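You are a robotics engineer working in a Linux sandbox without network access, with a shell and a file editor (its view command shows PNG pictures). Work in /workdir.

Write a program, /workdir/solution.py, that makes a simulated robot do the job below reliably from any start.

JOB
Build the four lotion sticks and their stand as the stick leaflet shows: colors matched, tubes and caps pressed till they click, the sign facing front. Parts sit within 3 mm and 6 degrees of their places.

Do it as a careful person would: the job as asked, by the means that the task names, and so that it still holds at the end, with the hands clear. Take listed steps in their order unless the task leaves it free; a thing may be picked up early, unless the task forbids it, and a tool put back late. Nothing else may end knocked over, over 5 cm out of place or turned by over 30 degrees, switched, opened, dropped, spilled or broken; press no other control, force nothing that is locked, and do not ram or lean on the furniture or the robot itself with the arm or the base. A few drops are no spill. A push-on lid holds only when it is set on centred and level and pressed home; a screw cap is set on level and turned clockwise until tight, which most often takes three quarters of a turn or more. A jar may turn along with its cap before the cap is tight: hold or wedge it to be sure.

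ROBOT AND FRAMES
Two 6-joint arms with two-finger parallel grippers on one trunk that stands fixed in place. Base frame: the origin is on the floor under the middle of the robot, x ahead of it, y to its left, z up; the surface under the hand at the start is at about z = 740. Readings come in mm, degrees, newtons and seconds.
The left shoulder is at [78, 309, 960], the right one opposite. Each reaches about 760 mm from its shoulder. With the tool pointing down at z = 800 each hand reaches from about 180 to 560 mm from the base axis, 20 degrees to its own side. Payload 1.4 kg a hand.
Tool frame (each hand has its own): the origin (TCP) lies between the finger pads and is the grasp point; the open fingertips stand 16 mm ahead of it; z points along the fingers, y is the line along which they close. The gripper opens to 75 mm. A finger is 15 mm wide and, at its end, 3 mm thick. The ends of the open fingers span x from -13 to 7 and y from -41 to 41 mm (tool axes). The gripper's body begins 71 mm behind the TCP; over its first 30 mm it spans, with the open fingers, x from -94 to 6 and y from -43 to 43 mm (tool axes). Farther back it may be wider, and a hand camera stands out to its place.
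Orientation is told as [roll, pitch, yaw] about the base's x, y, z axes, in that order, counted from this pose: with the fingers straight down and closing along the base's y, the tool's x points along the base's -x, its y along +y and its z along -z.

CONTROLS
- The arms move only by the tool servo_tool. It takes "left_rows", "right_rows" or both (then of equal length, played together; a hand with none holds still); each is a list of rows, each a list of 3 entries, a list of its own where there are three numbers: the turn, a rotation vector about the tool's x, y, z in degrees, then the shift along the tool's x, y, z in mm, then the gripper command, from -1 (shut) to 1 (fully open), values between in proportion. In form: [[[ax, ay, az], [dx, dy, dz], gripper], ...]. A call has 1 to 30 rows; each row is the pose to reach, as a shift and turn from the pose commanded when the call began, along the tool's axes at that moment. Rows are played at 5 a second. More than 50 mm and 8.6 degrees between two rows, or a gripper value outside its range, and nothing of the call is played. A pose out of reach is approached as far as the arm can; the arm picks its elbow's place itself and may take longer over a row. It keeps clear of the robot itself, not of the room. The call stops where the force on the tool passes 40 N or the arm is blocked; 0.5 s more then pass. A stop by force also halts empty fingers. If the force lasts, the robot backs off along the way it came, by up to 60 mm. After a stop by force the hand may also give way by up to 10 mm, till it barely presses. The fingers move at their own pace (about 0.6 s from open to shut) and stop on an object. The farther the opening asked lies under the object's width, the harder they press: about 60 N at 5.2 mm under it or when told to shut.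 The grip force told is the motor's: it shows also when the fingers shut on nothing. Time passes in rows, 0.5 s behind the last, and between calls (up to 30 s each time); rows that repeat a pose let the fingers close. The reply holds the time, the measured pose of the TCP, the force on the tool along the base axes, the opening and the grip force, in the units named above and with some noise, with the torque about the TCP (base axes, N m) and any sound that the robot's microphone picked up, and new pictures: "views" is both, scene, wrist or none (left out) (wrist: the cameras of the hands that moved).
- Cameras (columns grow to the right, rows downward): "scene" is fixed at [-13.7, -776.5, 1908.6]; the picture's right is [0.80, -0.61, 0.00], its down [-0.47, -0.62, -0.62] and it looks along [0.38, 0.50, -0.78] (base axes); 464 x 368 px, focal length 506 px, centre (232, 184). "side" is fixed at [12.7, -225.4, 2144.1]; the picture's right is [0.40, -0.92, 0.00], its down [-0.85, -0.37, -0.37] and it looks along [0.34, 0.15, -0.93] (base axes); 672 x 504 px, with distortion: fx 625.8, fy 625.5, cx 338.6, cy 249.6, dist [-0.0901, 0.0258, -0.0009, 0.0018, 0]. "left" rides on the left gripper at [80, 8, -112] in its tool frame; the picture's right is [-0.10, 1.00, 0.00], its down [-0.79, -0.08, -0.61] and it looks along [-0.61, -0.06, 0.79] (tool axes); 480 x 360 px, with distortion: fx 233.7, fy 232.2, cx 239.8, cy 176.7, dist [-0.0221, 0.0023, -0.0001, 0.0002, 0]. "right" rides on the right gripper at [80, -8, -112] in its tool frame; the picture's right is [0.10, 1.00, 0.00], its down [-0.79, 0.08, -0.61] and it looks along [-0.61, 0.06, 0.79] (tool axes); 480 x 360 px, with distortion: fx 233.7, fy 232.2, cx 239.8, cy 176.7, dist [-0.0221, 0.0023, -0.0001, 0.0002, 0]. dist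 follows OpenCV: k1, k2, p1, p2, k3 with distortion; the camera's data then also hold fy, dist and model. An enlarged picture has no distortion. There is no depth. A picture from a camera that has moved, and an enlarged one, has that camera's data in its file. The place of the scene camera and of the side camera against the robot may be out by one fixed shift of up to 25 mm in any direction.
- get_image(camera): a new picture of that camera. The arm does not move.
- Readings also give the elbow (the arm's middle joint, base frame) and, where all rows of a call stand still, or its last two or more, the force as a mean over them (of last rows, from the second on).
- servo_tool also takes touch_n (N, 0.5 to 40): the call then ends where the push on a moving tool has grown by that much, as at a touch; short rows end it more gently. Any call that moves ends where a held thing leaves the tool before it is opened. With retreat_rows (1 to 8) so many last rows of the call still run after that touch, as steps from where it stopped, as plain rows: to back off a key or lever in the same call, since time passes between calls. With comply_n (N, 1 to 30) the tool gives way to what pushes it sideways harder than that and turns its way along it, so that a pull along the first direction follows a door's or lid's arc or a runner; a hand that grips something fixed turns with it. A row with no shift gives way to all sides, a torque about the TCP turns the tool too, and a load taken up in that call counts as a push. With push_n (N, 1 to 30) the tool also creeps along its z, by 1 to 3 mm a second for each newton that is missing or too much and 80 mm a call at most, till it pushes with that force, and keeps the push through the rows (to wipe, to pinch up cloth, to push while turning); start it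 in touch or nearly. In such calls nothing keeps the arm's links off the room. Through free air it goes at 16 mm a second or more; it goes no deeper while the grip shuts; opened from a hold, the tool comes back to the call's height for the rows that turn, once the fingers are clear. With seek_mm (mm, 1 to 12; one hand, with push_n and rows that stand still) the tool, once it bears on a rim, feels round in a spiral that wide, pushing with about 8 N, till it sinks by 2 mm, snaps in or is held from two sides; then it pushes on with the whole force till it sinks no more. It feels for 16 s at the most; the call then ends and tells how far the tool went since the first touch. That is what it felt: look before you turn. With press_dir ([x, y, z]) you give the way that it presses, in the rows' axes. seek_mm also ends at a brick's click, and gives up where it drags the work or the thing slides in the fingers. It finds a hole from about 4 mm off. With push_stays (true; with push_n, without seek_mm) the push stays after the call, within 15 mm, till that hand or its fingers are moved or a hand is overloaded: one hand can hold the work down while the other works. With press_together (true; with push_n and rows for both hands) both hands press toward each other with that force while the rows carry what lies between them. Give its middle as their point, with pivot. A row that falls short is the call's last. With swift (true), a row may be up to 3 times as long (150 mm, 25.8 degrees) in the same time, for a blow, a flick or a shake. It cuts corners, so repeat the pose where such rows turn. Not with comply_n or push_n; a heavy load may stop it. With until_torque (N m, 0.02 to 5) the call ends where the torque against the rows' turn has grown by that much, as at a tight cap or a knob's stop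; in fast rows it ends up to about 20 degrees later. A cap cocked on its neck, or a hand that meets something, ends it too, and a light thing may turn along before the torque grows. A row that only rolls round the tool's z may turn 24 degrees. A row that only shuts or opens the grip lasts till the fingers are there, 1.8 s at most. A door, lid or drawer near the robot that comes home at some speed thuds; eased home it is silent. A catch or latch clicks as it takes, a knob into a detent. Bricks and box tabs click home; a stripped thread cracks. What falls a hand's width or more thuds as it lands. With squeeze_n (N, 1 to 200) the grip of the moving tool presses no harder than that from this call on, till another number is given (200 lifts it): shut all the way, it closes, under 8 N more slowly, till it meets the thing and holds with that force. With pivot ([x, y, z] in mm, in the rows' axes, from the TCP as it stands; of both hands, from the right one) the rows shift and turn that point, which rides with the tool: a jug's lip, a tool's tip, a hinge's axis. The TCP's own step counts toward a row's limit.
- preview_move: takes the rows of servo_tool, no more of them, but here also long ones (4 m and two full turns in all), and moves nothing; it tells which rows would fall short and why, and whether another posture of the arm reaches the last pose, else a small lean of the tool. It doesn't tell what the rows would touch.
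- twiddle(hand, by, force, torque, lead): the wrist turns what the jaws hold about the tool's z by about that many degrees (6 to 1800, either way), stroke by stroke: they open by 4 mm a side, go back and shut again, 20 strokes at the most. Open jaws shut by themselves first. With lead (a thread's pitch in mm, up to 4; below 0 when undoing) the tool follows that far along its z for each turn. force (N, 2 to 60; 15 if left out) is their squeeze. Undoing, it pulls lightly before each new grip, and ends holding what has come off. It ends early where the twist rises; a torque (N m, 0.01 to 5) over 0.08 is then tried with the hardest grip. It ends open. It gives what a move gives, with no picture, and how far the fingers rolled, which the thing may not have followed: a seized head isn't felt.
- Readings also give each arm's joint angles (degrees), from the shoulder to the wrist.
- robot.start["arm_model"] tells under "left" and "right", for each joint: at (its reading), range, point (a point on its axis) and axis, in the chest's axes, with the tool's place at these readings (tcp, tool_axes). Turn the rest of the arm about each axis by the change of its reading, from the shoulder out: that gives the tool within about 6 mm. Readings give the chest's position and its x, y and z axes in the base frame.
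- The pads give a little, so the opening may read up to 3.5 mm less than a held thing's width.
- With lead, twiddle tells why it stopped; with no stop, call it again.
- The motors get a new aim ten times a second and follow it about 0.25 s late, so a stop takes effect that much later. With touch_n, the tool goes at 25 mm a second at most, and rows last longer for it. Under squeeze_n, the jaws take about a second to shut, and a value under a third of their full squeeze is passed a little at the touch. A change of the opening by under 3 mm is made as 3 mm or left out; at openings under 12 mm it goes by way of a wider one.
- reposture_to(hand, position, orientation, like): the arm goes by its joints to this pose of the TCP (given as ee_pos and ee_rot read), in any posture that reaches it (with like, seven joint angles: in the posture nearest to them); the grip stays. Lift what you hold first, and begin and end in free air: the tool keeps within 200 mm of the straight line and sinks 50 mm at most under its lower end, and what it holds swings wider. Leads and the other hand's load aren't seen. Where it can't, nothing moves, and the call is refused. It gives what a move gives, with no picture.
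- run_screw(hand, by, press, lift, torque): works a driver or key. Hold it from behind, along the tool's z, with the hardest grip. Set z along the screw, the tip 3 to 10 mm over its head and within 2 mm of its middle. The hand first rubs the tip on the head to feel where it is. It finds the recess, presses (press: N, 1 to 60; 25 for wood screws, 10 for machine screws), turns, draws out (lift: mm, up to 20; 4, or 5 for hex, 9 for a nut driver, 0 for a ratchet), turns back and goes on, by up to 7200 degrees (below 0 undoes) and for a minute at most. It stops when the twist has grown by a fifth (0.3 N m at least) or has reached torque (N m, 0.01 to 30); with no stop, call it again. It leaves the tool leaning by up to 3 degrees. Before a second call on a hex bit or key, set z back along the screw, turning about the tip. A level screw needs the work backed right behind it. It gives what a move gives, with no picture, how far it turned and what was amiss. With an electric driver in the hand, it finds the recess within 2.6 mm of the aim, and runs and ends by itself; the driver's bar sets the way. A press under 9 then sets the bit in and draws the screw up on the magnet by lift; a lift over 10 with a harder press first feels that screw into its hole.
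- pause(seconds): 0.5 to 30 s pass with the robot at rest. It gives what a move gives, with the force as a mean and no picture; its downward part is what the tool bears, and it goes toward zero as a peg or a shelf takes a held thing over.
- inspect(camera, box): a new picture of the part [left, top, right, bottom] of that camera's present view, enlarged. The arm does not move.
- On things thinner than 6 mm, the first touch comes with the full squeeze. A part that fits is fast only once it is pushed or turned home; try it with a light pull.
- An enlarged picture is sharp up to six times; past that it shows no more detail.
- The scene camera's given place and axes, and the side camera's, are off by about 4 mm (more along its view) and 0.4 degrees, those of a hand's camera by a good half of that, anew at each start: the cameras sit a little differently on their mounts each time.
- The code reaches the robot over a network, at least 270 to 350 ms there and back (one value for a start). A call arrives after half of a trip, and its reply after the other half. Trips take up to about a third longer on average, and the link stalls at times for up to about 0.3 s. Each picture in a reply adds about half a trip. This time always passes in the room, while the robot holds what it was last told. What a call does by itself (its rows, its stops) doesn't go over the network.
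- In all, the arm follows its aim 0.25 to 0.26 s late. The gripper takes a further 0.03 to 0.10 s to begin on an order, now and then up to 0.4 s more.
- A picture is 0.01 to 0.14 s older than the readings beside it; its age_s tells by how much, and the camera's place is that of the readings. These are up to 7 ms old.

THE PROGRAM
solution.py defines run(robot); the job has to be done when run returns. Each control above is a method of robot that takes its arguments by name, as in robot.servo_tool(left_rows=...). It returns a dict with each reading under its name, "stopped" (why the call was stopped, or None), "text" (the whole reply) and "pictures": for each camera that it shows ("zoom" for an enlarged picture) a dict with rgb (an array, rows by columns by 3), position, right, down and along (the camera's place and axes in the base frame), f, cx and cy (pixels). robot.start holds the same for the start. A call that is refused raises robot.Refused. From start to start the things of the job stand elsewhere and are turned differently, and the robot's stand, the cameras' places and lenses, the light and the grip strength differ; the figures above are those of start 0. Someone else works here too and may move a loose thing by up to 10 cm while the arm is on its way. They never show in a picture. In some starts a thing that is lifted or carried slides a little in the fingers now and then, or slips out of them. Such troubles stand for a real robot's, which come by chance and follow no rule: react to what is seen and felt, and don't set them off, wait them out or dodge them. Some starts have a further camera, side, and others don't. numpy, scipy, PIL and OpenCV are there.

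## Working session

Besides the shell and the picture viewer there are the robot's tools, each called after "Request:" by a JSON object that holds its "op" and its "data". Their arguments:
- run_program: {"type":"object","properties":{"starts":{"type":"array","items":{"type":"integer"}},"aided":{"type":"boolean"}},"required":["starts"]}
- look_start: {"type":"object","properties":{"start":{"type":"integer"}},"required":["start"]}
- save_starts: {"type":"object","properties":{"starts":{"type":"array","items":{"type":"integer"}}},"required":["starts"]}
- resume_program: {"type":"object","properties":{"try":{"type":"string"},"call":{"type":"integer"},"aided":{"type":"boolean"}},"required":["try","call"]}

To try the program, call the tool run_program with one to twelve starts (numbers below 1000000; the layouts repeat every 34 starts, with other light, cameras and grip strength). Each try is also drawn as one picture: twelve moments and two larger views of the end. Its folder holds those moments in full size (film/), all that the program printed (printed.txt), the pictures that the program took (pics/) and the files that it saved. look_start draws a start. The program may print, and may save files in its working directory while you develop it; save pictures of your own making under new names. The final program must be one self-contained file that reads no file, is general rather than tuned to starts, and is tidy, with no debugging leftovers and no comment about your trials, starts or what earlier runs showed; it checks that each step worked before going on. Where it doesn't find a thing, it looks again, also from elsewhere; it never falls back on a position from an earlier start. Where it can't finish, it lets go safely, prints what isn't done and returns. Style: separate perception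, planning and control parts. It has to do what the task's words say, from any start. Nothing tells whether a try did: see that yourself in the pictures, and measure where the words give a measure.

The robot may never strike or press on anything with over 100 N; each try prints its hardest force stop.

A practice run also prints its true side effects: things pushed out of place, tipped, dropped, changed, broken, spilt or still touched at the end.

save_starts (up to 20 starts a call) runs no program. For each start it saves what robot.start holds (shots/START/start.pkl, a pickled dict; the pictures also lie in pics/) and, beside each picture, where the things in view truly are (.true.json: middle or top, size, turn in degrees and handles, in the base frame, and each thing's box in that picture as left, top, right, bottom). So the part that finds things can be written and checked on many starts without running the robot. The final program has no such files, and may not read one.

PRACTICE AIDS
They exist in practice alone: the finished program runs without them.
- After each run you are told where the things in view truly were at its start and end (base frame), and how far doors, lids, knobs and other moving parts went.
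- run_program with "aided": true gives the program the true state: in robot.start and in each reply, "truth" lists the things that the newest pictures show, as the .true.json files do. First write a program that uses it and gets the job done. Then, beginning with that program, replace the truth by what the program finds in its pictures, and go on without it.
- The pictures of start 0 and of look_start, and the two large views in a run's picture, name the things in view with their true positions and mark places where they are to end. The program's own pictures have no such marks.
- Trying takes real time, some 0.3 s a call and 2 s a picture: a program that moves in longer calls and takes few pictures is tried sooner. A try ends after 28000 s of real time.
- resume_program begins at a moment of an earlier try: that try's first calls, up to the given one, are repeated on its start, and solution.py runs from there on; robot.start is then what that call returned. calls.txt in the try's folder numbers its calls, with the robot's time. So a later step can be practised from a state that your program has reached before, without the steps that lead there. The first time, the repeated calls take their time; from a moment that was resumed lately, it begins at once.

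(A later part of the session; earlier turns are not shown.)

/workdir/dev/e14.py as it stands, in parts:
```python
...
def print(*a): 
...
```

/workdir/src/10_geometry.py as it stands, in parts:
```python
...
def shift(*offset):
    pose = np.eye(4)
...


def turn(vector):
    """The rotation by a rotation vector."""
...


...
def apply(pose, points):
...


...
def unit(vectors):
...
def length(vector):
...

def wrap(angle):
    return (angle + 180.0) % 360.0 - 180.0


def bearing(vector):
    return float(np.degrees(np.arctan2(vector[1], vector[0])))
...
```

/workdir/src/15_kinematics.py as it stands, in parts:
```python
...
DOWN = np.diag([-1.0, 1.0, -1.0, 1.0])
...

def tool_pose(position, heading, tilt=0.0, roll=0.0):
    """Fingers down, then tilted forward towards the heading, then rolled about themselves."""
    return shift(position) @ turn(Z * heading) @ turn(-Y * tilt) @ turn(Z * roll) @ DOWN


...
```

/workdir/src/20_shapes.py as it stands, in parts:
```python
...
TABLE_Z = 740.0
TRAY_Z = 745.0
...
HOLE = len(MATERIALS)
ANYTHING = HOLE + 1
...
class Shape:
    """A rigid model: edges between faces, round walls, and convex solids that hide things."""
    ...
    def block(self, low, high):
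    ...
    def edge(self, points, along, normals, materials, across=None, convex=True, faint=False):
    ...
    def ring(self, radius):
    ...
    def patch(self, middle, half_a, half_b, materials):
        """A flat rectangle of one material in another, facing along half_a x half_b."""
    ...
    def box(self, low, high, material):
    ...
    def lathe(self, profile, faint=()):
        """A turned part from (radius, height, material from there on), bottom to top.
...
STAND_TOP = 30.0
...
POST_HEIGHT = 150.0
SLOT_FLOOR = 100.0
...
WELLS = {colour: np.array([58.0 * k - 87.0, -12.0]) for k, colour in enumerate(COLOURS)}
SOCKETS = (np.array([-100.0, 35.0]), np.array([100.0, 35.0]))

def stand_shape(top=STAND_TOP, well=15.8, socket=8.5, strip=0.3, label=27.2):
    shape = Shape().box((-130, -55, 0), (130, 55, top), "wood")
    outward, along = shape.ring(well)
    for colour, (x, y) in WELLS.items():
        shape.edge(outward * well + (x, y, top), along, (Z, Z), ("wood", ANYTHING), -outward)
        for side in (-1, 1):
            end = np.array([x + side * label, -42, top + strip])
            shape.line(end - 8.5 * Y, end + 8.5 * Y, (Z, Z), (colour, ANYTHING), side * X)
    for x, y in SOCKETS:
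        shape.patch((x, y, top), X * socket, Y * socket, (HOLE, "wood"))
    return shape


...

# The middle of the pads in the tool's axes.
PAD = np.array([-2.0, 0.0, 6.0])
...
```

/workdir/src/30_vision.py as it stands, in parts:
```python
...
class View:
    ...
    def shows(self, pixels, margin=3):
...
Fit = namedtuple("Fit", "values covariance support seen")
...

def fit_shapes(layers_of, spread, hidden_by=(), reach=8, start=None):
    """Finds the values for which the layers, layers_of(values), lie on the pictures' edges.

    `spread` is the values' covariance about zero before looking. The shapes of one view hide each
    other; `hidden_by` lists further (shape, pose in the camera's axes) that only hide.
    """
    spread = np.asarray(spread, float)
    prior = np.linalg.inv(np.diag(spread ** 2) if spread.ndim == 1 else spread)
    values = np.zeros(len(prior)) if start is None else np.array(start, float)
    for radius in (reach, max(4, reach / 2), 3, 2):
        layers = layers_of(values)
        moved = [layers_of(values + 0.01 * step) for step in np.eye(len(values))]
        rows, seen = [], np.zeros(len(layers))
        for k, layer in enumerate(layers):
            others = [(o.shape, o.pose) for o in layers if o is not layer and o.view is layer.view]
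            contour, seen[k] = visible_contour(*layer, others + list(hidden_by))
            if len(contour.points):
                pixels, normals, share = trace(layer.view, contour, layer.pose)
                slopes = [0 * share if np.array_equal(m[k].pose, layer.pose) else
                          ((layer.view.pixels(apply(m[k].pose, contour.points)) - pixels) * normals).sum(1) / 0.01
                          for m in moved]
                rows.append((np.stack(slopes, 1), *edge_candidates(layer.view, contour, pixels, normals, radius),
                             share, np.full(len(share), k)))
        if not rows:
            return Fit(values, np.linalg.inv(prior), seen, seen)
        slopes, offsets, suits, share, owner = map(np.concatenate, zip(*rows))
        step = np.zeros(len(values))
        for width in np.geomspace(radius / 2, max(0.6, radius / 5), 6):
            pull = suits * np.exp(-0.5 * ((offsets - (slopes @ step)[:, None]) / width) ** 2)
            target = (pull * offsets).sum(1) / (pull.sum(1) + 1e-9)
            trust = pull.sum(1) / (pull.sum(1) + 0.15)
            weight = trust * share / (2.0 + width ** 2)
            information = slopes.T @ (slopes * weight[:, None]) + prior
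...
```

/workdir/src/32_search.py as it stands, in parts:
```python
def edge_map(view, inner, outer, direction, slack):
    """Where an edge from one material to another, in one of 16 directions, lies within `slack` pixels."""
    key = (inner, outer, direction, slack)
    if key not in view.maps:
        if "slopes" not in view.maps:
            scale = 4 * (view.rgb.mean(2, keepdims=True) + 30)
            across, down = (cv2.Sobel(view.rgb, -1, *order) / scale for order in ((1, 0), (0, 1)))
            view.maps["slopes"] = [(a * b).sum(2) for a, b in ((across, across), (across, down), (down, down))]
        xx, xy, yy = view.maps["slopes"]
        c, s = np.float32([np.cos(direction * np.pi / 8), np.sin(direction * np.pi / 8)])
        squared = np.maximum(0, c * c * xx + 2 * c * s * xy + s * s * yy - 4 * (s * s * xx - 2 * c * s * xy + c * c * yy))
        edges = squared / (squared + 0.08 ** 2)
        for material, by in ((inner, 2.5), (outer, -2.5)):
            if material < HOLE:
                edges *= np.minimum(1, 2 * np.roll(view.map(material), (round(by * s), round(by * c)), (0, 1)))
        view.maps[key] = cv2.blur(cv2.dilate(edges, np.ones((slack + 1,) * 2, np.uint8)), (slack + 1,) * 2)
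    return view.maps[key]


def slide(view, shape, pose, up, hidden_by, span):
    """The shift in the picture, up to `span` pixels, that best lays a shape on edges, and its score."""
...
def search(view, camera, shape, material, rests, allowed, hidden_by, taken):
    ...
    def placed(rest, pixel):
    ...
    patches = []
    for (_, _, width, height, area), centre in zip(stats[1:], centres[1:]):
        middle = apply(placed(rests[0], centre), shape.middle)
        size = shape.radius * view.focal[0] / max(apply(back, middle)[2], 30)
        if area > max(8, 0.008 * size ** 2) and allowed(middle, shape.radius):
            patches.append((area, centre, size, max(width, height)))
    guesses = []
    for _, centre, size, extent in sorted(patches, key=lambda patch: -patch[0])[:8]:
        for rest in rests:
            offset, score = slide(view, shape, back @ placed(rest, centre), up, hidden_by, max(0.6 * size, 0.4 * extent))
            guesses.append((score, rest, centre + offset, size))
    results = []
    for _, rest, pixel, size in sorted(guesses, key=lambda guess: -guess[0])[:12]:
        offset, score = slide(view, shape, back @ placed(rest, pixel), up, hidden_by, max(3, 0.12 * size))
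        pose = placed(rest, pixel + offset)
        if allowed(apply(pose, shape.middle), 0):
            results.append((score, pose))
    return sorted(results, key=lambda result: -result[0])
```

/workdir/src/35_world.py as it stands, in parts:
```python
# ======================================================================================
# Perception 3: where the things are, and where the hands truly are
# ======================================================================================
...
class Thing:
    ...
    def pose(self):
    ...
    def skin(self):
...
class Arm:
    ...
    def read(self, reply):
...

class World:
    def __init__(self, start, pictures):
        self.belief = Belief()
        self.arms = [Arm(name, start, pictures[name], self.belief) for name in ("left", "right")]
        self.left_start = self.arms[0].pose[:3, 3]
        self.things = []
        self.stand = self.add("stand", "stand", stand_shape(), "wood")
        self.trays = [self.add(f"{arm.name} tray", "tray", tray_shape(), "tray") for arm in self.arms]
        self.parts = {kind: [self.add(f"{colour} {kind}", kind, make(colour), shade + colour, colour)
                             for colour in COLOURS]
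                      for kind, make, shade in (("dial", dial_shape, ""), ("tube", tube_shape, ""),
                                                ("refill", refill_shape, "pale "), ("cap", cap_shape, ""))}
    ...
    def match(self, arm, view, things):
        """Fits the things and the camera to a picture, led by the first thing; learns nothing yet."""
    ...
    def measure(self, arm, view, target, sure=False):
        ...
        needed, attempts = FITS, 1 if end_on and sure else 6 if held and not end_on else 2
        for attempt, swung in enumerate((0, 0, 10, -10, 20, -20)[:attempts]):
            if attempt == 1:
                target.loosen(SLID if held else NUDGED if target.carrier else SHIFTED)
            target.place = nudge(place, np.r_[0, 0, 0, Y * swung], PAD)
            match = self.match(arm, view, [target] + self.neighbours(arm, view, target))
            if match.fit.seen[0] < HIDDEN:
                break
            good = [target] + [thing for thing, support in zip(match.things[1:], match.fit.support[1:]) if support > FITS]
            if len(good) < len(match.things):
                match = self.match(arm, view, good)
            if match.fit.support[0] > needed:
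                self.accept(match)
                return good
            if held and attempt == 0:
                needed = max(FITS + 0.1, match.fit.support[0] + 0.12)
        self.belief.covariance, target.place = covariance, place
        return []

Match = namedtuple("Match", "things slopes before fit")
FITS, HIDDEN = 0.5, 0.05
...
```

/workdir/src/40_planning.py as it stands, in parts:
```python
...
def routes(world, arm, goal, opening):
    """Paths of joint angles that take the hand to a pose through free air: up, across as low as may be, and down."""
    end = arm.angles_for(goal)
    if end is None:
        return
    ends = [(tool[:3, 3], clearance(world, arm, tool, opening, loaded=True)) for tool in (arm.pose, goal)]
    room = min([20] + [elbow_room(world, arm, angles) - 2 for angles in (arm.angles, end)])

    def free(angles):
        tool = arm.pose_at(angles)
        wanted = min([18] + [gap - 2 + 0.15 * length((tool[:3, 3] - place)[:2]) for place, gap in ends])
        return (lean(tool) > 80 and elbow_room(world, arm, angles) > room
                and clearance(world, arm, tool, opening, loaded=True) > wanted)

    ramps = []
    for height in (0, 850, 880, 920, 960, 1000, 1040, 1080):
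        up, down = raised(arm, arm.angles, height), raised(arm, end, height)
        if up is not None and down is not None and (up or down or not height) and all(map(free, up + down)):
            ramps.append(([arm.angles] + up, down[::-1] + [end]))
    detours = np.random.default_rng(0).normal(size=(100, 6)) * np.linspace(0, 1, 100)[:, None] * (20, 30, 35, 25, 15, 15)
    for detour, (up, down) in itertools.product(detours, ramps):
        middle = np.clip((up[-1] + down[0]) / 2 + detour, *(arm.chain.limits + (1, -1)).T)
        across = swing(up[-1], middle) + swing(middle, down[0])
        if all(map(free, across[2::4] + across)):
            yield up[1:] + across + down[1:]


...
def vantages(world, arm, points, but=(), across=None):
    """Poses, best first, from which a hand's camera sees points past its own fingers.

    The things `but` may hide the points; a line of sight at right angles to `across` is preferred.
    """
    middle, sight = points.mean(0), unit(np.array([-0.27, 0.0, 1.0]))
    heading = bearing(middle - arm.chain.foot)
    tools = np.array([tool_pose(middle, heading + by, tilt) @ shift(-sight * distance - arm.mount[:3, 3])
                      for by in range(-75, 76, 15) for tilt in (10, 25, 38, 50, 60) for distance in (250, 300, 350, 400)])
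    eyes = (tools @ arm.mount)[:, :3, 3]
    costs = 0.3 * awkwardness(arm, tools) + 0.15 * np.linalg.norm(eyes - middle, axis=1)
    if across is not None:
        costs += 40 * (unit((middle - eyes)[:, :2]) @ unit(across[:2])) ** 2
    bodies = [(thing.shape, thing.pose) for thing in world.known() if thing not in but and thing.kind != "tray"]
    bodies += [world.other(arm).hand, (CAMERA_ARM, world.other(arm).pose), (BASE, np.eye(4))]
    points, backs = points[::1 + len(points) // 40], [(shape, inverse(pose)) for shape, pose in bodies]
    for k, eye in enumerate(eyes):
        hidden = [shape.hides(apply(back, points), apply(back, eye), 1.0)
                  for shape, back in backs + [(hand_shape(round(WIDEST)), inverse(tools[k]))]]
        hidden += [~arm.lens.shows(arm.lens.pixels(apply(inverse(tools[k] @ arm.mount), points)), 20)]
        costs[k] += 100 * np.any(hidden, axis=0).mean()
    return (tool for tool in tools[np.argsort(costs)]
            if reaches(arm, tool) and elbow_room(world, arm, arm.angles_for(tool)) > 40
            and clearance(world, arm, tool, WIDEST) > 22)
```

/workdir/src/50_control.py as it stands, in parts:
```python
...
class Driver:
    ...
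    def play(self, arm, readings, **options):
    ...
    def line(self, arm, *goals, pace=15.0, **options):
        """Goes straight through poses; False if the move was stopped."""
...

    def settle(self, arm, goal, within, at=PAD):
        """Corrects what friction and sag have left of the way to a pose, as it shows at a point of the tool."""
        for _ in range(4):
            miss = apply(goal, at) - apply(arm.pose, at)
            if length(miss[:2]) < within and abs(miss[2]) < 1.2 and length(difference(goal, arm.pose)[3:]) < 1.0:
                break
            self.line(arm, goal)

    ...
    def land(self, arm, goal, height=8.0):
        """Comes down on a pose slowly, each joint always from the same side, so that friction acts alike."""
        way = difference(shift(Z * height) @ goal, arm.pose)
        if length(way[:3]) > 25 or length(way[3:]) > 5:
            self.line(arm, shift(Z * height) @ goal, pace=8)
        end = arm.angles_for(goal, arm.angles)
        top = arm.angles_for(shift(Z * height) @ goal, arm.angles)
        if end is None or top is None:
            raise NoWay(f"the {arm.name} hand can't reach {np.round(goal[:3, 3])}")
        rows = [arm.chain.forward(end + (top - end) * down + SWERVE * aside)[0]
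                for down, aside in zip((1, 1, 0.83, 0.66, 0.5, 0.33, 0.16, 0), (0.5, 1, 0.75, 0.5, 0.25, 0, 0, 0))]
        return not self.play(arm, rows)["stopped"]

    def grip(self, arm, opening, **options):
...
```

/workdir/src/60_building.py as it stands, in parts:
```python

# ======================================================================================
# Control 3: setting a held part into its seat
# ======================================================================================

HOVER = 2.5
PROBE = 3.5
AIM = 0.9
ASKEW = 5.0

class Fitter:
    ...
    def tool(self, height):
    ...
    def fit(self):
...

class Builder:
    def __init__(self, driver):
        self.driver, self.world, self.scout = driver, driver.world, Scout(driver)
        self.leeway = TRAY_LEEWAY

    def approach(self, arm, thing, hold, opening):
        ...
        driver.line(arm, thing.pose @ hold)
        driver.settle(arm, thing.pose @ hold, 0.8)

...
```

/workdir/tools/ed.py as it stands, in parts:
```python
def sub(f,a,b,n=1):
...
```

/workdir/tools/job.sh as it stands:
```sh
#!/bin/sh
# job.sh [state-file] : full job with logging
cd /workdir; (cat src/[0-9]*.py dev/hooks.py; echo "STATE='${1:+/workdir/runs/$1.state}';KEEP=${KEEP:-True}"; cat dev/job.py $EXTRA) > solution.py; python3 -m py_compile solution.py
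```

```bash
cd /workdir && cp -r src bak/src_063 && cat tools/ed.py && python - <<'E'
import sys;sys.path.insert(0,'tools')
from ed import *
f='src/10_geometry.py'
s=open(f).read()
open(f,'w').write('''"""Builds the four lotion sticks and their stand as the stick leaflet shows.

Perception fits models of the parts to the pictures of the hands' cameras; one Kalman filter keeps
the places of all things together with the errors of both arms. Planning chooses hands, grips and
free ways. Control slides the stand to where both hands reach it and then sets in the dials, tubes,
refills, caps, posts and the sign, checking each by eye and the tubes and caps by their click.
"""

'''+s)
sub(f,'''def wrap(angle):
    return (angle + 180.0) % 360.0 - 180.0


''','')
f='src/15_kinematics.py'
sub(f,'''def tool_pose(position, heading, tilt=0.0, roll=0.0):
    """Fingers down, then tilted forward towards the heading, then rolled about themselves."""
    return shift(position) @ turn(Z * heading) @ turn(-Y * tilt) @ turn(Z * roll) @ DOWN''','''def tool_pose(position, heading, tilt=0.0):
    """Fingers down, then tilted forward towards the heading."""
    return shift(position) @ turn(Z * heading) @ turn(-Y * tilt) @ DOWN''')
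f='src/20_shapes.py'
s=open(f).read()
a=s.index('def stand_shape(');b=s.index('# The middle of the pads')
s=s[:a]+'''def stand_shape():
    well_radius, half_socket, half_label = 15.8, 8.5, 27.2
    shape = Shape().box((-130, -55, 0), (130, 55, STAND_TOP), "wood")
    outward, along = shape.ring(well_radius)
    for colour, (x, y) in WELLS.items():
        shape.edge(outward * well_radius + (x, y, STAND_TOP), along, (Z, Z), ("wood", ANYTHING), -outward)
        for side in (-1, 1):
            end = np.array([x + side * half_label, -42, STAND_TOP + 0.3])
            shape.line(end - 8.5 * Y, end + 8.5 * Y, (Z, Z), (colour, ANYTHING), side * X)
    for x, y in SOCKETS:
        shape.patch((x, y, STAND_TOP), X * half_socket, Y * half_socket, (HOLE, "wood"))
    return shape


def tray_shape():
    long, wide, rim = X * 145, Y * 137, Z * 9
    shape = Shape().block(-long - wide, long + wide + Z * (TRAY_Z - TABLE_Z))
    for out, side in ((long, wide), (-long, wide), (wide, long), (-wide, long)):
        shape.line(out - side + rim, out + side + rim, (Z, Z), ("tray", "mat"), unit(out), 15)
        shape.block(out - side, out + side - 7 * unit(out) + rim)
    return shape


def dial_shape(colour):
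    profile = [(0, 0), (15, 0), (15, 16), (11.5, 16), (11.5, 22.1), (10.6, 23), (2.7, 23), (2.7, 51), (1, 55), (0, 55)]
    return Shape().lathe([(radius, height, colour) for radius, height in profile], faint=[55])


def tube_shape(colour):
    return Shape().lathe([(0, 0, HOLE), (12.55, 0, colour), (15.2, 0, colour), (15.2, 9.5, "paper"),
                          (15.2, 31.5, colour), (15.2, 42, colour), (13.5, 42, colour), (13.5, 52, colour),
                          (12.55, 52, HOLE), (0, 52, HOLE)], faint=[42, 52])


def refill_shape(colour):
    balm = "pale " + colour
    return Shape().lathe([(0, 0, "grey"), (11.45, 0, "grey"), (11.45, 10.9, balm), (11.45, 56, balm),
                          (10.65, 58, balm), (0, 58, balm)], faint=[56])


def cap_shape(colour):
    return Shape().lathe([(0, 0, HOLE), (14, 0, colour), (16, 0, colour), (16, 28.6, colour), (14.6, 30, colour),
                          (0, 30, colour)])


def post_shape():
    """The slot opens towards +x."""
    half, half_slot, depth = 8.0, 2.5, POST_HEIGHT - SLOT_FLOOR
    shape = Shape().box((-half, -half, 0), (half, half, POST_HEIGHT), "wood")
    shape.patch((half, 0, SLOT_FLOOR + depth / 2), Y * half_slot, Z * depth / 2, (HOLE, "wood"))
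    shape.patch((half / 2, 0, POST_HEIGHT), X * half / 2, Y * half_slot, (HOLE, "wood"))
    return shape


def sign_shape():
    """The text faces -y; a coloured band runs below it."""
    end, face, top, band = 99.0, 2.0, 60.0, 11.8
    shape = Shape().block((-end, -face, 0), (end, face, top))
    shape.line((-end, -face, band), (end, -face, band), (-Y, -Y), ("ochre", "paper"), Z)
    shape.line((-end, -face, top), (end, -face, top), (-Y, Z), ("paper", ANYTHING))
    shape.line((-end, face, top), (end, face, top), (Y, Z), ("wood", "wood"))
    for side, foot in ((-1, "ochre"), (1, "wood")):
        shape.line((-end, side * face, 0), (end, side * face, 0), (side * Y, -Z), (foot, "wood"))
        shape.line((side * end, face, 0), (side * end, face, top), (Y, side * X), ("wood", "wood"))
        for low, high, front in ((0, band, "ochre"), (band, top, "paper")):
            shape.line((side * end, -face, low), (side * end, -face, high), (-Y, side * X), (front, "wood"))
    return shape


'''+s[b:]
open(f,'w').write(s)
f='src/30_vision.py'
sub(f,'''def fit_shapes(layers_of, spread, hidden_by=(), reach=8, start=None):''','''def fit_shapes(layers_of, covariance, hidden_by, reach, start):''')
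sub(f,'''    `spread` is the values' covariance about zero before looking. The shapes of one view hide each
    other; `hidden_by` lists further (shape, pose in the camera's axes) that only hide.
    """
    spread = np.asarray(spread, float)
    prior = np.linalg.inv(np.diag(spread ** 2) if spread.ndim == 1 else spread)
    values = np.zeros(len(prior)) if start is None else np.array(start, float)
''','''    `covariance` is that of the values about zero before looking. The shapes hide each other;
    `hidden_by` lists further (shape, pose in the camera's axes) that only hide.
    """
    prior, values = np.linalg.inv(covariance), start
''')
sub(f,'''for o in layers if o is not layer and o.view is layer.view]''','''for o in layers if o is not layer]''')
sub(f,'others + list(hidden_by))','others + hidden_by)')
sub(f,'return Fit(values, np.linalg.inv(prior), seen, seen)','return Fit(values, covariance, seen, seen)')
f='src/32_search.py'
s=open(f).read().lstrip('\n')
open(f,'w').write('''

# ======================================================================================
# Perception 3: searching a picture for a shape
# ======================================================================================


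'''+s)
sub(f,'''        squared = np.maximum(0, c * c * xx + 2 * c * s * xy + s * s * yy - 4 * (s * s * xx - 2 * c * s * xy + c * c * yy))
''','''        wanted, crosswise = c * c * xx + 2 * c * s * xy + s * s * yy, s * s * xx - 2 * c * s * xy + c * c * yy
        squared = np.maximum(0, wanted - 4 * crosswise)
''')
sub(f,'''        for rest in rests:
            offset, score = slide(view, shape, back @ placed(rest, centre), up, hidden_by, max(0.6 * size, 0.4 * extent))
''','''        span = max(0.6 * size, 0.4 * extent)
        for rest in rests:
            offset, score = slide(view, shape, back @ placed(rest, centre), up, hidden_by, span)
''')
f='src/35_world.py'
sub(f,'Perception 3: where','Perception 4: where')
sub(f,'''            good = [target] + [thing for thing, support in zip(match.things[1:], match.fit.support[1:]) if support > FITS]
''','''            good = [thing for thing, share in zip(match.things, match.fit.support) if thing is target or share > FITS]
''')
sub(f,'''class World:
    def __init__''','''class World:
    """The arms and the things, and how pictures correct what is known of them."""

    def __init__''')
blk=open(f).read()
a=blk.index('Match = namedtuple(');tail=blk[a:];blk=blk[:a].rstrip('\n')+'\n'
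k=blk.index('class World:')
open(f,'w').write(blk[:k]+tail.rstrip('\n')+'\n\n\n'+blk[k:])
f='src/40_planning.py'
sub(f,'''    detours = np.random.default_rng(0).normal(size=(100, 6)) * np.linspace(0, 1, 100)[:, None] * (20, 30, 35, 25, 15, 15)
''','''    widths = np.linspace(0, 1, 100)[:, None] * (20, 30, 35, 25, 15, 15)
    detours = np.random.default_rng(0).normal(size=widths.shape) * widths
''')
sub(f,'''                      for by in range(-75, 76, 15) for tilt in (10, 25, 38, 50, 60) for distance in (250, 300, 350, 400)])
''','''                      for by in range(-75, 76, 15) for tilt in (10, 25, 38, 50, 60)
                      for distance in (250, 300, 350, 400)])
''')
f='src/50_control.py'
sub(f,'''    def settle(self, arm, goal, within, at=PAD):
        """Corrects what friction and sag have left of the way to a pose, as it shows at a point of the tool."""
        for _ in range(4):
            miss = apply(goal, at) - apply(arm.pose, at)
            if length(miss[:2]) < within and''','''    def settle(self, arm, goal):
        """Corrects what friction and sag have left of the pads' way to a pose."""
        for _ in range(4):
            miss = apply(goal, PAD) - apply(arm.pose, PAD)
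            if length(miss[:2]) < 0.8 and''')
sub(f,'''        return not self.play(arm, rows)["stopped"]
''','''        self.play(arm, rows)
''')
f='src/60_building.py'
sub(f,'driver.settle(arm, thing.pose @ hold, 0.8)','driver.settle(arm, thing.pose @ hold)')
sub(f,'''class Builder:
    def __init__''','''class Builder:
    """Takes the leaflet's steps in their order and tries again where one doesn't work."""

    def __init__''')
E
cat src/[0-9]*.py > /tmp/new.py; cat bak/src_063/[0-9]*.py > /tmp/old.py; cd /tmp && python - <<'E'
import old,new,numpy as np
for n,a in [('stand',()),('tray',()),('dial',('blue',)),('tube',('blue',)),('refill',('blue',)),('cap',('blue',)),('post',()),('sign',())]:
    A,B=getattr(old,n+'_shape')(*a),getattr(new,n+'_shape')(*a)
    ea,eb=np.vstack(A.edges),np.vstack(B.edges)
    print(n,ea.shape==eb.shape and abs(ea-eb).max(),A.skin.shape==B.skin.shape and abs(A.skin-B.skin).max(),A.walls==B.walls,len(A.hulls)==len(B.hulls) and max(abs(x-y).max() for x,y in zip(A.hulls,B.hulls)))
s=open('new.py').read()
print([(i+1,len(l)) for i,l in enumerate(s.split('\n')) if len(l)>120],len(s.split('\n')))
import re
print([s[:m.start()].count('\n') for m in re.finditer(r'\n\n\n\n',s)],[s[:m.start()].count('\n') for m in re.finditer(r'[^\n]\n\n(def|class|# ====)',s)])
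E
```

```text
def sub(f,a,b,n=1):
    f='/workdir/'+f;s=open(f).read();assert s.count(a)>=1,(f,a);open(f,'w').write(s.replace(a,b) if n==0 else s.replace(a,b,n))
def cut(f,a,b,new):
    f='/workdir/'+f;s=open(f).read();i=s.index(a);j=s.index(b,i+1) if b else len(s);open(f,'w').write(s[:i]+new+s[j:])
stand 0.0 0.0 True 0.0
tray 0.0 0.0 True 0.0
dial 0.0 0.0 True 0.0
tube 0.0 0.0 True 0.0
refill 1.7763568394002505e-15 0.0 True 0.0
cap 0.0 0.0 True 0.0
post 0.0 0.0 True 0.0
sign 0.0 0.0 True 0.0
[] 2200
[637] [20, 185, 462]
```

```bash
cd /workdir && python - <<'E'
import glob,re
fs=sorted(glob.glob('src/[0-9]*.py'))
for k,f in enumerate(fs):
    s=open(f).read().strip('\n')+'\n'
    open(f,'w').write(('\n\n' if k else '')+s)
E
cat src/[0-9]*.py > solution.py && python -m py_compile solution.py && python - <<'E'
import re
s=open('/workdir/solution.py').read()
print([s[:m.start()].count('\n') for m in re.finditer(r'\n\n\n\n',s)],[s[:m.start()].count('\n') for m in re.finditer(r'[^\n]\n\n(def|class|# ====)',s)])
for l in s.split('\n'):
    if '#' in l and '====' not in l: print(l.strip()[:140])
E
grep -n "open(\|pickle\|truth\|print(" solution.py; diff <(cat bak/src_063/[0-9]*.py) solution.py | wc -l
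```

```text
[] [20]
# Geometry: poses are 4 x 4 matrices, lengths are in mm, angles in degrees
# Kinematics
# The robot doesn't let a hand's camera get both behind this x and below this z: its base is there.
# Perception 1: what the things look like
# Typical RGB of each material, lit from above and in shade, and how much its gloss varies its colour.
# Points on visible edges: `across` leads from the `inner` material to the `outer` one, and
# `fade` is +1 where the outer side is the darker one, -1 where it is the lighter one.
# The stand's axes: x along the row of wells from purple to blue, y to the back, z from its foot.
# The middle of the pads in the tool's axes.
# Sections of a finger: place along the tool's z, extent along x, thickness.
# Perception 2: fitting shapes to pictures
# `support` tells for each shape what share of its visible contour lies on fitting edges,
# and `seen` what share of its contour is visible.
# Perception 3: searching a picture for a shape
# Perception 4: where the things are, and where the hands truly are
# Spreads of a pose (x, y, z and the turns about them) for a thing that has just been ...
# Planning 1: ways through free air
# Planning 2: how to take a part, and where it goes
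# Where the pads take a part, how wide it is there and how hard they squeeze; how far above its seat it
# must come in, meets the seat's mouth and is let go; and whether it clicks home.
# Planning 3: sliding the stand to where both hands reach it
# Control 1: moving the arms
# Control 2: looking for things
# Control 3: setting a held part into its seat
# Control 4: the job
2149:                print(trouble)
2159:                print(trouble)
2197:        print(trouble)
2200:    print("Not done: " + ", ".join(left) if left else "All parts are in place.")
281
```

```bash
cd /workdir && cp -r src bak/src_064 && KEEP=False tools/job.sh && echo built
```

```text
built
```

Request:
{"op": "run_program", "data": {"starts": [145,146,147,148,149,150]}}

```text
start 145: the program ran to its end; ended at 1328 s after 868 calls; force stops 0; side effects: none; picture: runs/064_start145/film.png
truly, at the start (base frame, mm): counter stand middle [512.0, 11.0, 755.0], turned -94.0 degrees; purple twist dial middle [436.0, 331.0, 772.0], turned -101.0 degrees; purple balm refill middle [538.0, -393.0, 774.0], turned -93.0 degrees; green twist dial middle [462.0, 460.0, 772.0], turned -101.0 degrees; green balm refill middle [544.0, -261.0, 774.0], turned -93.0 degrees; orange twist dial middle [423.0, 266.0, 772.0], turned -101.0 degrees; orange balm refill middle [541.0, -327.0, 774.0], turned -93.0 degrees; blue twist dial middle [449.0, 396.0, 772.0], turned -101.0 degrees; blue balm refill middle [547.0, -195.0, 774.0], turned -93.0 degrees; slotted post middle [619.0, 379.0, 820.0], turned -101.0 degrees; slotted post middle [599.0, 281.0, 820.0], turned -101.0 degrees; wooden sign middle [637.0, -298.0, 775.0], turned -93.0 degrees; purple tube middle [522.0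, 381.0, 771.0], turned -101.0 degrees; purple cap middle [472.0, -192.0, 760.0], turned -93.0 degrees; green tube middle [496.0, 251.0, 771.0], turned -101.0 degrees; green cap middle [466.0, -324.0, 760.0], turned -93.0 degrees
truly, at the end (base frame, mm): counter stand middle [305.0, -2.0, 755.0], turned -89.0 degrees; purple balm refill middle [292.0, 85.0, 817.0], turned -14.0 degrees; green twist dial middle [293.0, 27.0, 790.0], turned -176.0 degrees; green balm refill middle [294.0, 27.0, 817.0], turned -24.0 degrees; orange twist dial middle [295.0, -31.0, 790.0], turned -161.0 degrees; orange balm refill middle [295.0, -31.0, 817.0], turned -42.0 degrees; blue twist dial middle [296.0, -89.0, 790.0], turned -174.0 degrees; blue balm refill middle [296.0, -89.0, 817.0], turned -59.0 degrees; slotted post middle [342.0, -102.0, 826.0], turned 91.0 degrees; slotted post middle [338.0, 98.0, 826.0], turned -88.0 degrees; wooden sign middle [341.0, -2.0, 881.0], turned -89.0 degrees; purple tube middle [292.0, 85.0, 807.0], turned -88.0 degrees; purple cap middle [292.0, 85.0, 838.0], turned -46.0 degrees; green tube middle [293.0, 27.0, 807.0], turned -90.0 degrees; green cap middle [293.0, 27.0, 838.0], turned -46.0 degrees; orange tube middle [295.0, -31.0, 807.0], turned -89.0 degrees
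All parts are in place.
868 calls 1328s cpu 212

start 146: the program ran to its end; ended at 1211 s after 824 calls; force stops 0; side effects: none; picture: runs/064_start146/film.png
truly, at the start (base frame, mm): counter stand middle [478.0, -74.0, 755.0], turned -95.0 degrees; purple twist dial middle [463.0, 203.0, 772.0], turned -86.0 degrees; purple balm refill middle [520.0, -493.0, 774.0], turned -94.0 degrees; green twist dial middle [455.0, 335.0, 772.0], turned -86.0 degrees; green balm refill middle [530.0, -361.0, 774.0], turned -94.0 degrees; orange twist dial middle [467.0, 137.0, 772.0], turned -86.0 degrees; orange balm refill middle [525.0, -427.0, 774.0], turned -94.0 degrees; blue twist dial middle [459.0, 269.0, 772.0], turned -86.0 degrees; blue balm refill middle [535.0, -295.0, 774.0], turned -94.0 degrees; slotted post middle [627.0, 296.0, 820.0], turned -86.0 degrees; slotted post middle [634.0, 196.0, 820.0], turned -86.0 degrees; wooden sign middle [622.0, -401.0, 775.0], turned -94.0 degrees; purple tube middle [534.0, 273.0, 771.0], turned -86.0 degrees; purple cap middle [460.0, -290.0, 760.0], turned -94.0 degrees; green tube middle [542.0, 142.0, 771.0], turned -86.0 degrees; green cap middle [450.0, -421.0, 760.0], turned -94.0 degrees
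truly, at the end (base frame, mm): counter stand middle [302.0, -32.0, 755.0], turned -90.0 degrees; purple twist dial middle [291.0, 55.0, 790.0], turned -123.0 degrees; purple balm refill middle [291.0, 56.0, 817.0], turned -22.0 degrees; green twist dial middle [291.0, -3.0, 790.0], turned -146.0 degrees; green balm refill middle [291.0, -3.0, 817.0], turned -35.0 degrees; orange twist dial middle [291.0, -61.0, 790.0], turned -133.0 degrees; orange balm refill middle [291.0, -60.0, 817.0], turned -32.0 degrees; blue twist dial middle [291.0, -119.0, 790.0], turned -146.0 degrees; blue balm refill middle [291.0, -120.0, 817.0], turned -48.0 degrees; slotted post middle [337.0, -132.0, 826.0], turned 90.0 degrees; slotted post middle [337.0, 68.0, 826.0], turned -90.0 degrees; wooden sign middle [337.0, -32.0, 881.0], turned -90.0 degrees; purple tube middle [291.0, 55.0, 807.0], turned -92.0 degrees; purple cap middle [291.0, 55.0, 838.0], turned -34.0 degrees; green tube middle [291.0, -3.0, 807.0], turned -92.0 degrees; green cap middle [291.0, -3.0, 838.0], turned -34.0 degrees
All parts are in place.
824 calls 1211s cpu 182

start 147: the program ran to its end; ended at 1274 s after 830 calls; force stops 0; side effects: none; picture: runs/064_start147/film.png
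truly, at the start (base frame, mm): counter stand middle [479.0, -50.0, 755.0], turned -89.0 degrees; purple twist dial middle [474.0, 218.0, 772.0], turned -81.0 degrees; purple balm refill middle [553.0, -527.0, 774.0], turned -95.0 degrees; green twist dial middle [453.0, 348.0, 772.0], turned -81.0 degrees; green balm refill middle [564.0, -395.0, 774.0], turned -95.0 degrees; orange twist dial middle [484.0, 152.0, 772.0], turned -81.0 degrees; orange balm refill middle [558.0, -461.0, 774.0], turned -95.0 degrees; blue twist dial middle [463.0, 283.0, 772.0], turned -81.0 degrees; blue balm refill middle [570.0, -330.0, 774.0], turned -95.0 degrees; slotted post middle [629.0, 326.0, 820.0], turned -81.0 degrees; slotted post middle [644.0, 227.0, 820.0], turned -81.0 degrees; wooden sign middle [656.0, -437.0, 775.0], turned -95.0 degrees; purple tube middle [538.0, 294.0, 771.0], turned -81.0 degrees; purple cap middle [495.0, -323.0, 760.0], turned -95.0 degrees; green tube middle [558.0, 164.0, 771.0], turned -81.0 degrees; green cap middle [484.0, -455.0, 760.0], turned -95.0 degrees
truly, at the end (base frame, mm): counter stand middle [295.0, -27.0, 755.0], turned -89.0 degrees; purple twist dial middle [282.0, 60.0, 790.0], turned -112.0 degrees; purple balm refill middle [282.0, 60.0, 817.0], turned 0.0 degrees; green twist dial middle [283.0, 2.0, 790.0], turned -145.0 degrees; green balm refill middle [282.0, 2.0, 817.0], turned -15.0 degrees; orange twist dial middle [283.0, -56.0, 790.0], turned -126.0 degrees; orange balm refill middle [284.0, -57.0, 817.0], turned -32.0 degrees; blue twist dial middle [285.0, -114.0, 790.0], turned -140.0 degrees; blue balm refill middle [284.0, -114.0, 817.0], turned -45.0 degrees; slotted post middle [331.0, -127.0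, 826.0], turned 91.0 degrees; slotted post middle [329.0, 74.0, 826.0], turned -89.0 degrees; wooden sign middle [330.0, -26.0, 881.0], turned -89.0 degrees; purple tube middle [282.0, 60.0, 807.0], turned -89.0 degrees; purple cap middle [282.0, 60.0, 838.0], turned -34.0 degrees; green tube middle [283.0, 2.0, 807.0], turned -91.0 degrees; green cap middle [283.0, 2.0, 838.0], turned -34.0 degrees
All parts are in place.
830 calls 1274s cpu 214

start 148: the program ran to its end; ended at 1238 s after 846 calls; force stops 0; side effects: none; picture: runs/064_start148/film.png
truly, at the start (base frame, mm): counter stand middle [489.0, -90.0, 755.0], turned -86.0 degrees; purple twist dial middle [487.0, 204.0, 772.0], turned -86.0 degrees; purple balm refill middle [515.0, -533.0, 774.0], turned -82.0 degrees; green twist dial middle [477.0, 336.0, 772.0], turned -86.0 degrees; green balm refill middle [497.0, -402.0, 774.0], turned -82.0 degrees; orange twist dial middle [491.0, 138.0, 772.0], turned -86.0 degrees; orange balm refill middle [506.0, -467.0, 774.0], turned -82.0 degrees; blue twist dial middle [482.0, 270.0, 772.0], turned -86.0 degrees; blue balm refill middle [488.0, -337.0, 774.0], turned -82.0 degrees; slotted post middle [650.0, 299.0, 820.0], turned -86.0 degrees; slotted post middle [657.0, 199.0, 820.0], turned -86.0 degrees; wooden sign middle [595.0, -422.0, 775.0], turned -82.0 degrees; purple tube middle [557.0, 275.0, 771.0], turned -86.0 degrees; purple cap middle [414.0, -347.0, 760.0], turned -82.0 degrees; green tube middle [566.0, 143.0, 771.0], turned -86.0 degrees; green cap middle [431.0, -478.0, 760.0], turned -82.0 degrees
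truly, at the end (base frame, mm): counter stand middle [297.0, -21.0, 755.0], turned -89.0 degrees; purple twist dial middle [284.0, 66.0, 790.0], turned -116.0 degrees; purple balm refill middle [284.0, 66.0, 817.0], turned 9.0 degrees; green twist dial middle [285.0, 7.0, 790.0], turned -144.0 degrees; green balm refill middle [285.0, 7.0, 817.0], turned -6.0 degrees; orange twist dial middle [286.0, -50.0, 790.0], turned -130.0 degrees; orange balm refill middle [286.0, -50.0, 817.0], turned -22.0 degrees; blue twist dial middle [288.0, -108.0, 790.0], turned -146.0 degrees; blue balm refill middle [288.0, -108.0, 817.0], turned -38.0 degrees; slotted post middle [334.0, -121.0, 826.0], turned 91.0 degrees; slotted post middle [330.0, 79.0, 826.0], turned -89.0 degrees; wooden sign middle [332.0, -22.0, 881.0], turned -89.0 degrees; purple tube middle [284.0, 66.0, 807.0], turned -91.0 degrees; purple cap middle [284.0, 66.0, 838.0], turned 7.0 degrees; green tube middle [285.0, 7.0, 807.0], turned -88.0 degrees; green cap middle [285.0, 7.0, 838.0], turned -7.0 degrees
All parts are in place.
846 calls 1238s cpu 191

start 149: the program ran to its end; ended at 1385 s after 889 calls; force stops 0; side effects: none; picture: runs/064_start149/film.png
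truly, at the start (base frame, mm): counter stand middle [586.0, 1.0, 755.0], turned -115.0 degrees; purple twist dial middle [503.0, 288.0, 772.0], turned -83.0 degrees; purple balm refill middle [541.0, -433.0, 774.0], turned -100.0 degrees; green twist dial middle [486.0, 419.0, 772.0], turned -83.0 degrees; green balm refill middle [563.0, -303.0, 774.0], turned -100.0 degrees; orange twist dial middle [512.0, 222.0, 772.0], turned -83.0 degrees; orange balm refill middle [552.0, -368.0, 774.0], turned -100.0 degrees; blue twist dial middle [495.0, 353.0, 772.0], turned -83.0 degrees; blue balm refill middle [574.0, -238.0, 774.0], turned -100.0 degrees; slotted post middle [661.0, 392.0, 820.0], turned -83.0 degrees; slotted post middle [674.0, 293.0, 820.0], turned -83.0 degrees; wooden sign middle [651.0, -351.0, 775.0], turned -100.0 degrees; purple tube middle [569.0, 363.0, 771.0], turned -83.0 degrees; purple cap middle [500.0, -225.0, 760.0], turned -100.0 degrees; green tube middle [586.0, 232.0, 771.0], turned -83.0 degrees; green cap middle [478.0, -355.0, 760.0], turned -100.0 degrees
truly, at the end (base frame, mm): counter stand middle [316.0, -18.0, 755.0], turned -94.0 degrees; purple twist dial middle [311.0, 71.0, 790.0], turned -128.0 degrees; purple balm refill middle [312.0, 70.0, 817.0], turned -23.0 degrees; green twist dial middle [307.0, 13.0, 790.0], turned -150.0 degrees; green balm refill middle [307.0, 13.0, 817.0], turned -48.0 degrees; orange twist dial middle [302.0, -45.0, 790.0], turned -117.0 degrees; orange balm refill middle [302.0, -45.0, 817.0], turned -48.0 degrees; blue twist dial middle [298.0, -104.0, 790.0], turned -145.0 degrees; blue balm refill middle [298.0, -104.0, 817.0], turned -59.0 degrees; slotted post middle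 [344.0, -121.0, 826.0], turned 85.0 degrees; slotted post middle [359.0, 79.0, 826.0], turned -94.0 degrees; wooden sign middle [351.0, -21.0, 881.0], turned -94.0 degrees; purple tube middle [311.0, 71.0, 807.0], turned -94.0 degrees; purple cap middle [311.0, 71.0, 838.0], turned -60.0 degrees; green tube middle [307.0, 13.0, 807.0], turned -96.0 degrees; green cap middle [307.0, 13.0, 838.0], turned -30.0 degrees
All parts are in place.
889 calls 1384s cpu 188

start 150: the program ran to its end; ended at 1301 s after 884 calls; force stops 0; side effects: none; picture: runs/064_start150/film.png
truly, at the start (base frame, mm): counter stand middle [541.0, -142.0, 755.0], turned -78.0 degrees; purple twist dial middle [483.0, 157.0, 772.0], turned -96.0 degrees; purple balm refill middle [523.0, -557.0, 774.0], turned -88.0 degrees; green twist dial middle [496.0, 288.0, 772.0], turned -96.0 degrees; green balm refill middle [519.0, -425.0, 774.0], turned -88.0 degrees; orange twist dial middle [476.0, 91.0, 772.0], turned -96.0 degrees; orange balm refill middle [521.0, -491.0, 774.0], turned -88.0 degrees; blue twist dial middle [490.0, 222.0, 772.0], turned -96.0 degrees; blue balm refill middle [518.0, -359.0, 774.0], turned -88.0 degrees; slotted post middle [660.0, 222.0, 820.0], turned -96.0 degrees; slotted post middle [650.0, 123.0, 820.0], turned -96.0 degrees; wooden sign middle [615.0, -456.0, 775.0], turned -88.0 degrees; purple tube middle [564.0, 215.0, 771.0], turned -96.0 degrees; purple cap middle [443.0, -361.0, 760.0], turned -88.0 degrees; green tube middle [551.0, 83.0, 771.0], turned -96.0 degrees; green cap middle [446.0, -493.0, 760.0], turned -88.0 degrees
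truly, at the end (base frame, mm): counter stand middle [284.0, -19.0, 755.0], turned -90.0 degrees; purple twist dial middle [272.0, 69.0, 790.0], turned -123.0 degrees; purple balm refill middle [272.0, 69.0, 817.0], turned -1.0 degrees; green twist dial middle [272.0, 11.0, 790.0], turned -154.0 degrees; green balm refill middle [272.0, 11.0, 817.0], turned -19.0 degrees; orange twist dial middle [273.0, -48.0, 790.0], turned -144.0 degrees; orange balm refill middle [272.0, -47.0, 817.0], turned -27.0 degrees; blue twist dial middle [272.0, -105.0, 790.0], turned -140.0 degrees; blue balm refill middle [272.0, -105.0, 817.0], turned -48.0 degrees; slotted post middle [318.0, 82.0, 826.0], turned -90.0 degrees; slotted post middle [319.0, -118.0, 826.0], turned 90.0 degrees; wooden sign middle [319.0, -18.0, 881.0], turned -90.0 degrees; purple tube middle [272.0, 69.0, 807.0], turned -91.0 degrees; purple cap middle [272.0, 69.0, 838.0], turned -14.0 degrees; green tube middle [272.0, 11.0, 807.0], turned -88.0 degrees; green cap middle [272.0, 11.0, 838.0], turned 1.0 degrees
the orange dial isn't where it was
All parts are in place.
884 calls 1301s cpu 202
```

```bash
cd /workdir && python tools/sum.py 064; python tools/near.py 064 | tail -20; python tools/dragstat.py 064; grep -h "DRAGGED" runs/064_*/dev.txt; ls runs/064_start149/pics | tail -8
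```

```text
start145 drags 1 placed 19 fpost:4/2 spost:2/1! oor 0 prev 0 aside 0 thud 0
start146 drags 1 placed 19 spost:3/1! oor 0 prev 0 aside 0 thud 0
start147 drags 1 placed 19 spost:3/1! oor 0 prev 0 aside 0 thud 0
start148 drags 1 placed 19 spost:1/1! oor 0 prev 0 aside 0 thud 0
start149 drags 1 placed 19 pcap:3/2 spost:3/1! oor 0 prev 0 aside 0 thud 0
start150 drags 1 placed 19 pcap:3/2 spost:2/1! oor 0 prev 0 aside 0 thud 0
      142 the orange dial isn't where it was < assemble take approach
start145 Fmax 11 first post@671 |
start146 Fmax 10 None@63 |
start147 Fmax 11 sign right@782 |
start148 Fmax 14 first post@673 | first post@663 [ 4.  0. -4.] first post@666 [ 7.  0. -5.] first post@675 [11.  0. -1.]
start149 Fmax 14 None@67 | second post@744 [ 5.  0. -4.]
start150 Fmax 11 purple cap@510 |
064 145  2 3 5 6 6 6 5 (e20)
064 146  3 7 7 7 7 6 6 (e21)
064 147  3 4 5 7 6 6 6 (e17)
064 148  3 4 4 5 6 6 5 (e18)
064 149  2 3 5 7 8 8 8 8 8 (e12)
064 150  2 3 4 5 6 8 6 6 (e23)
[73 94s] DRAGGED [297.4 -10.3 740.7] -89
[68 88s] DRAGGED [298.2 -27.2 740.4] -90
[72 91s] DRAGGED [293.  -28.9 740.4] -90
[72 92s] DRAGGED [292.5 -26.5 740.2] -89
[71 98s] DRAGGED [309.3 -20.1 740.2] -95
[73 94s] DRAGGED [292.2 -16.1 740.2] -90
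942_zoom.json
942_zoom.png
944_zoom.json
944_zoom.png
945_zoom.json
945_zoom.png
949_zoom.json
949_zoom.png
```

```bash
cd /workdir && cat src/[0-9]*.py > solution.py && python -m py_compile solution.py && md5sum solution.py && wc -l solution.py && cp solution.py bak/solution_tidy1.py
```

```text
ba7e30c0f50681cfd50cfe9dd0eed959  solution.py
2200 solution.py
```

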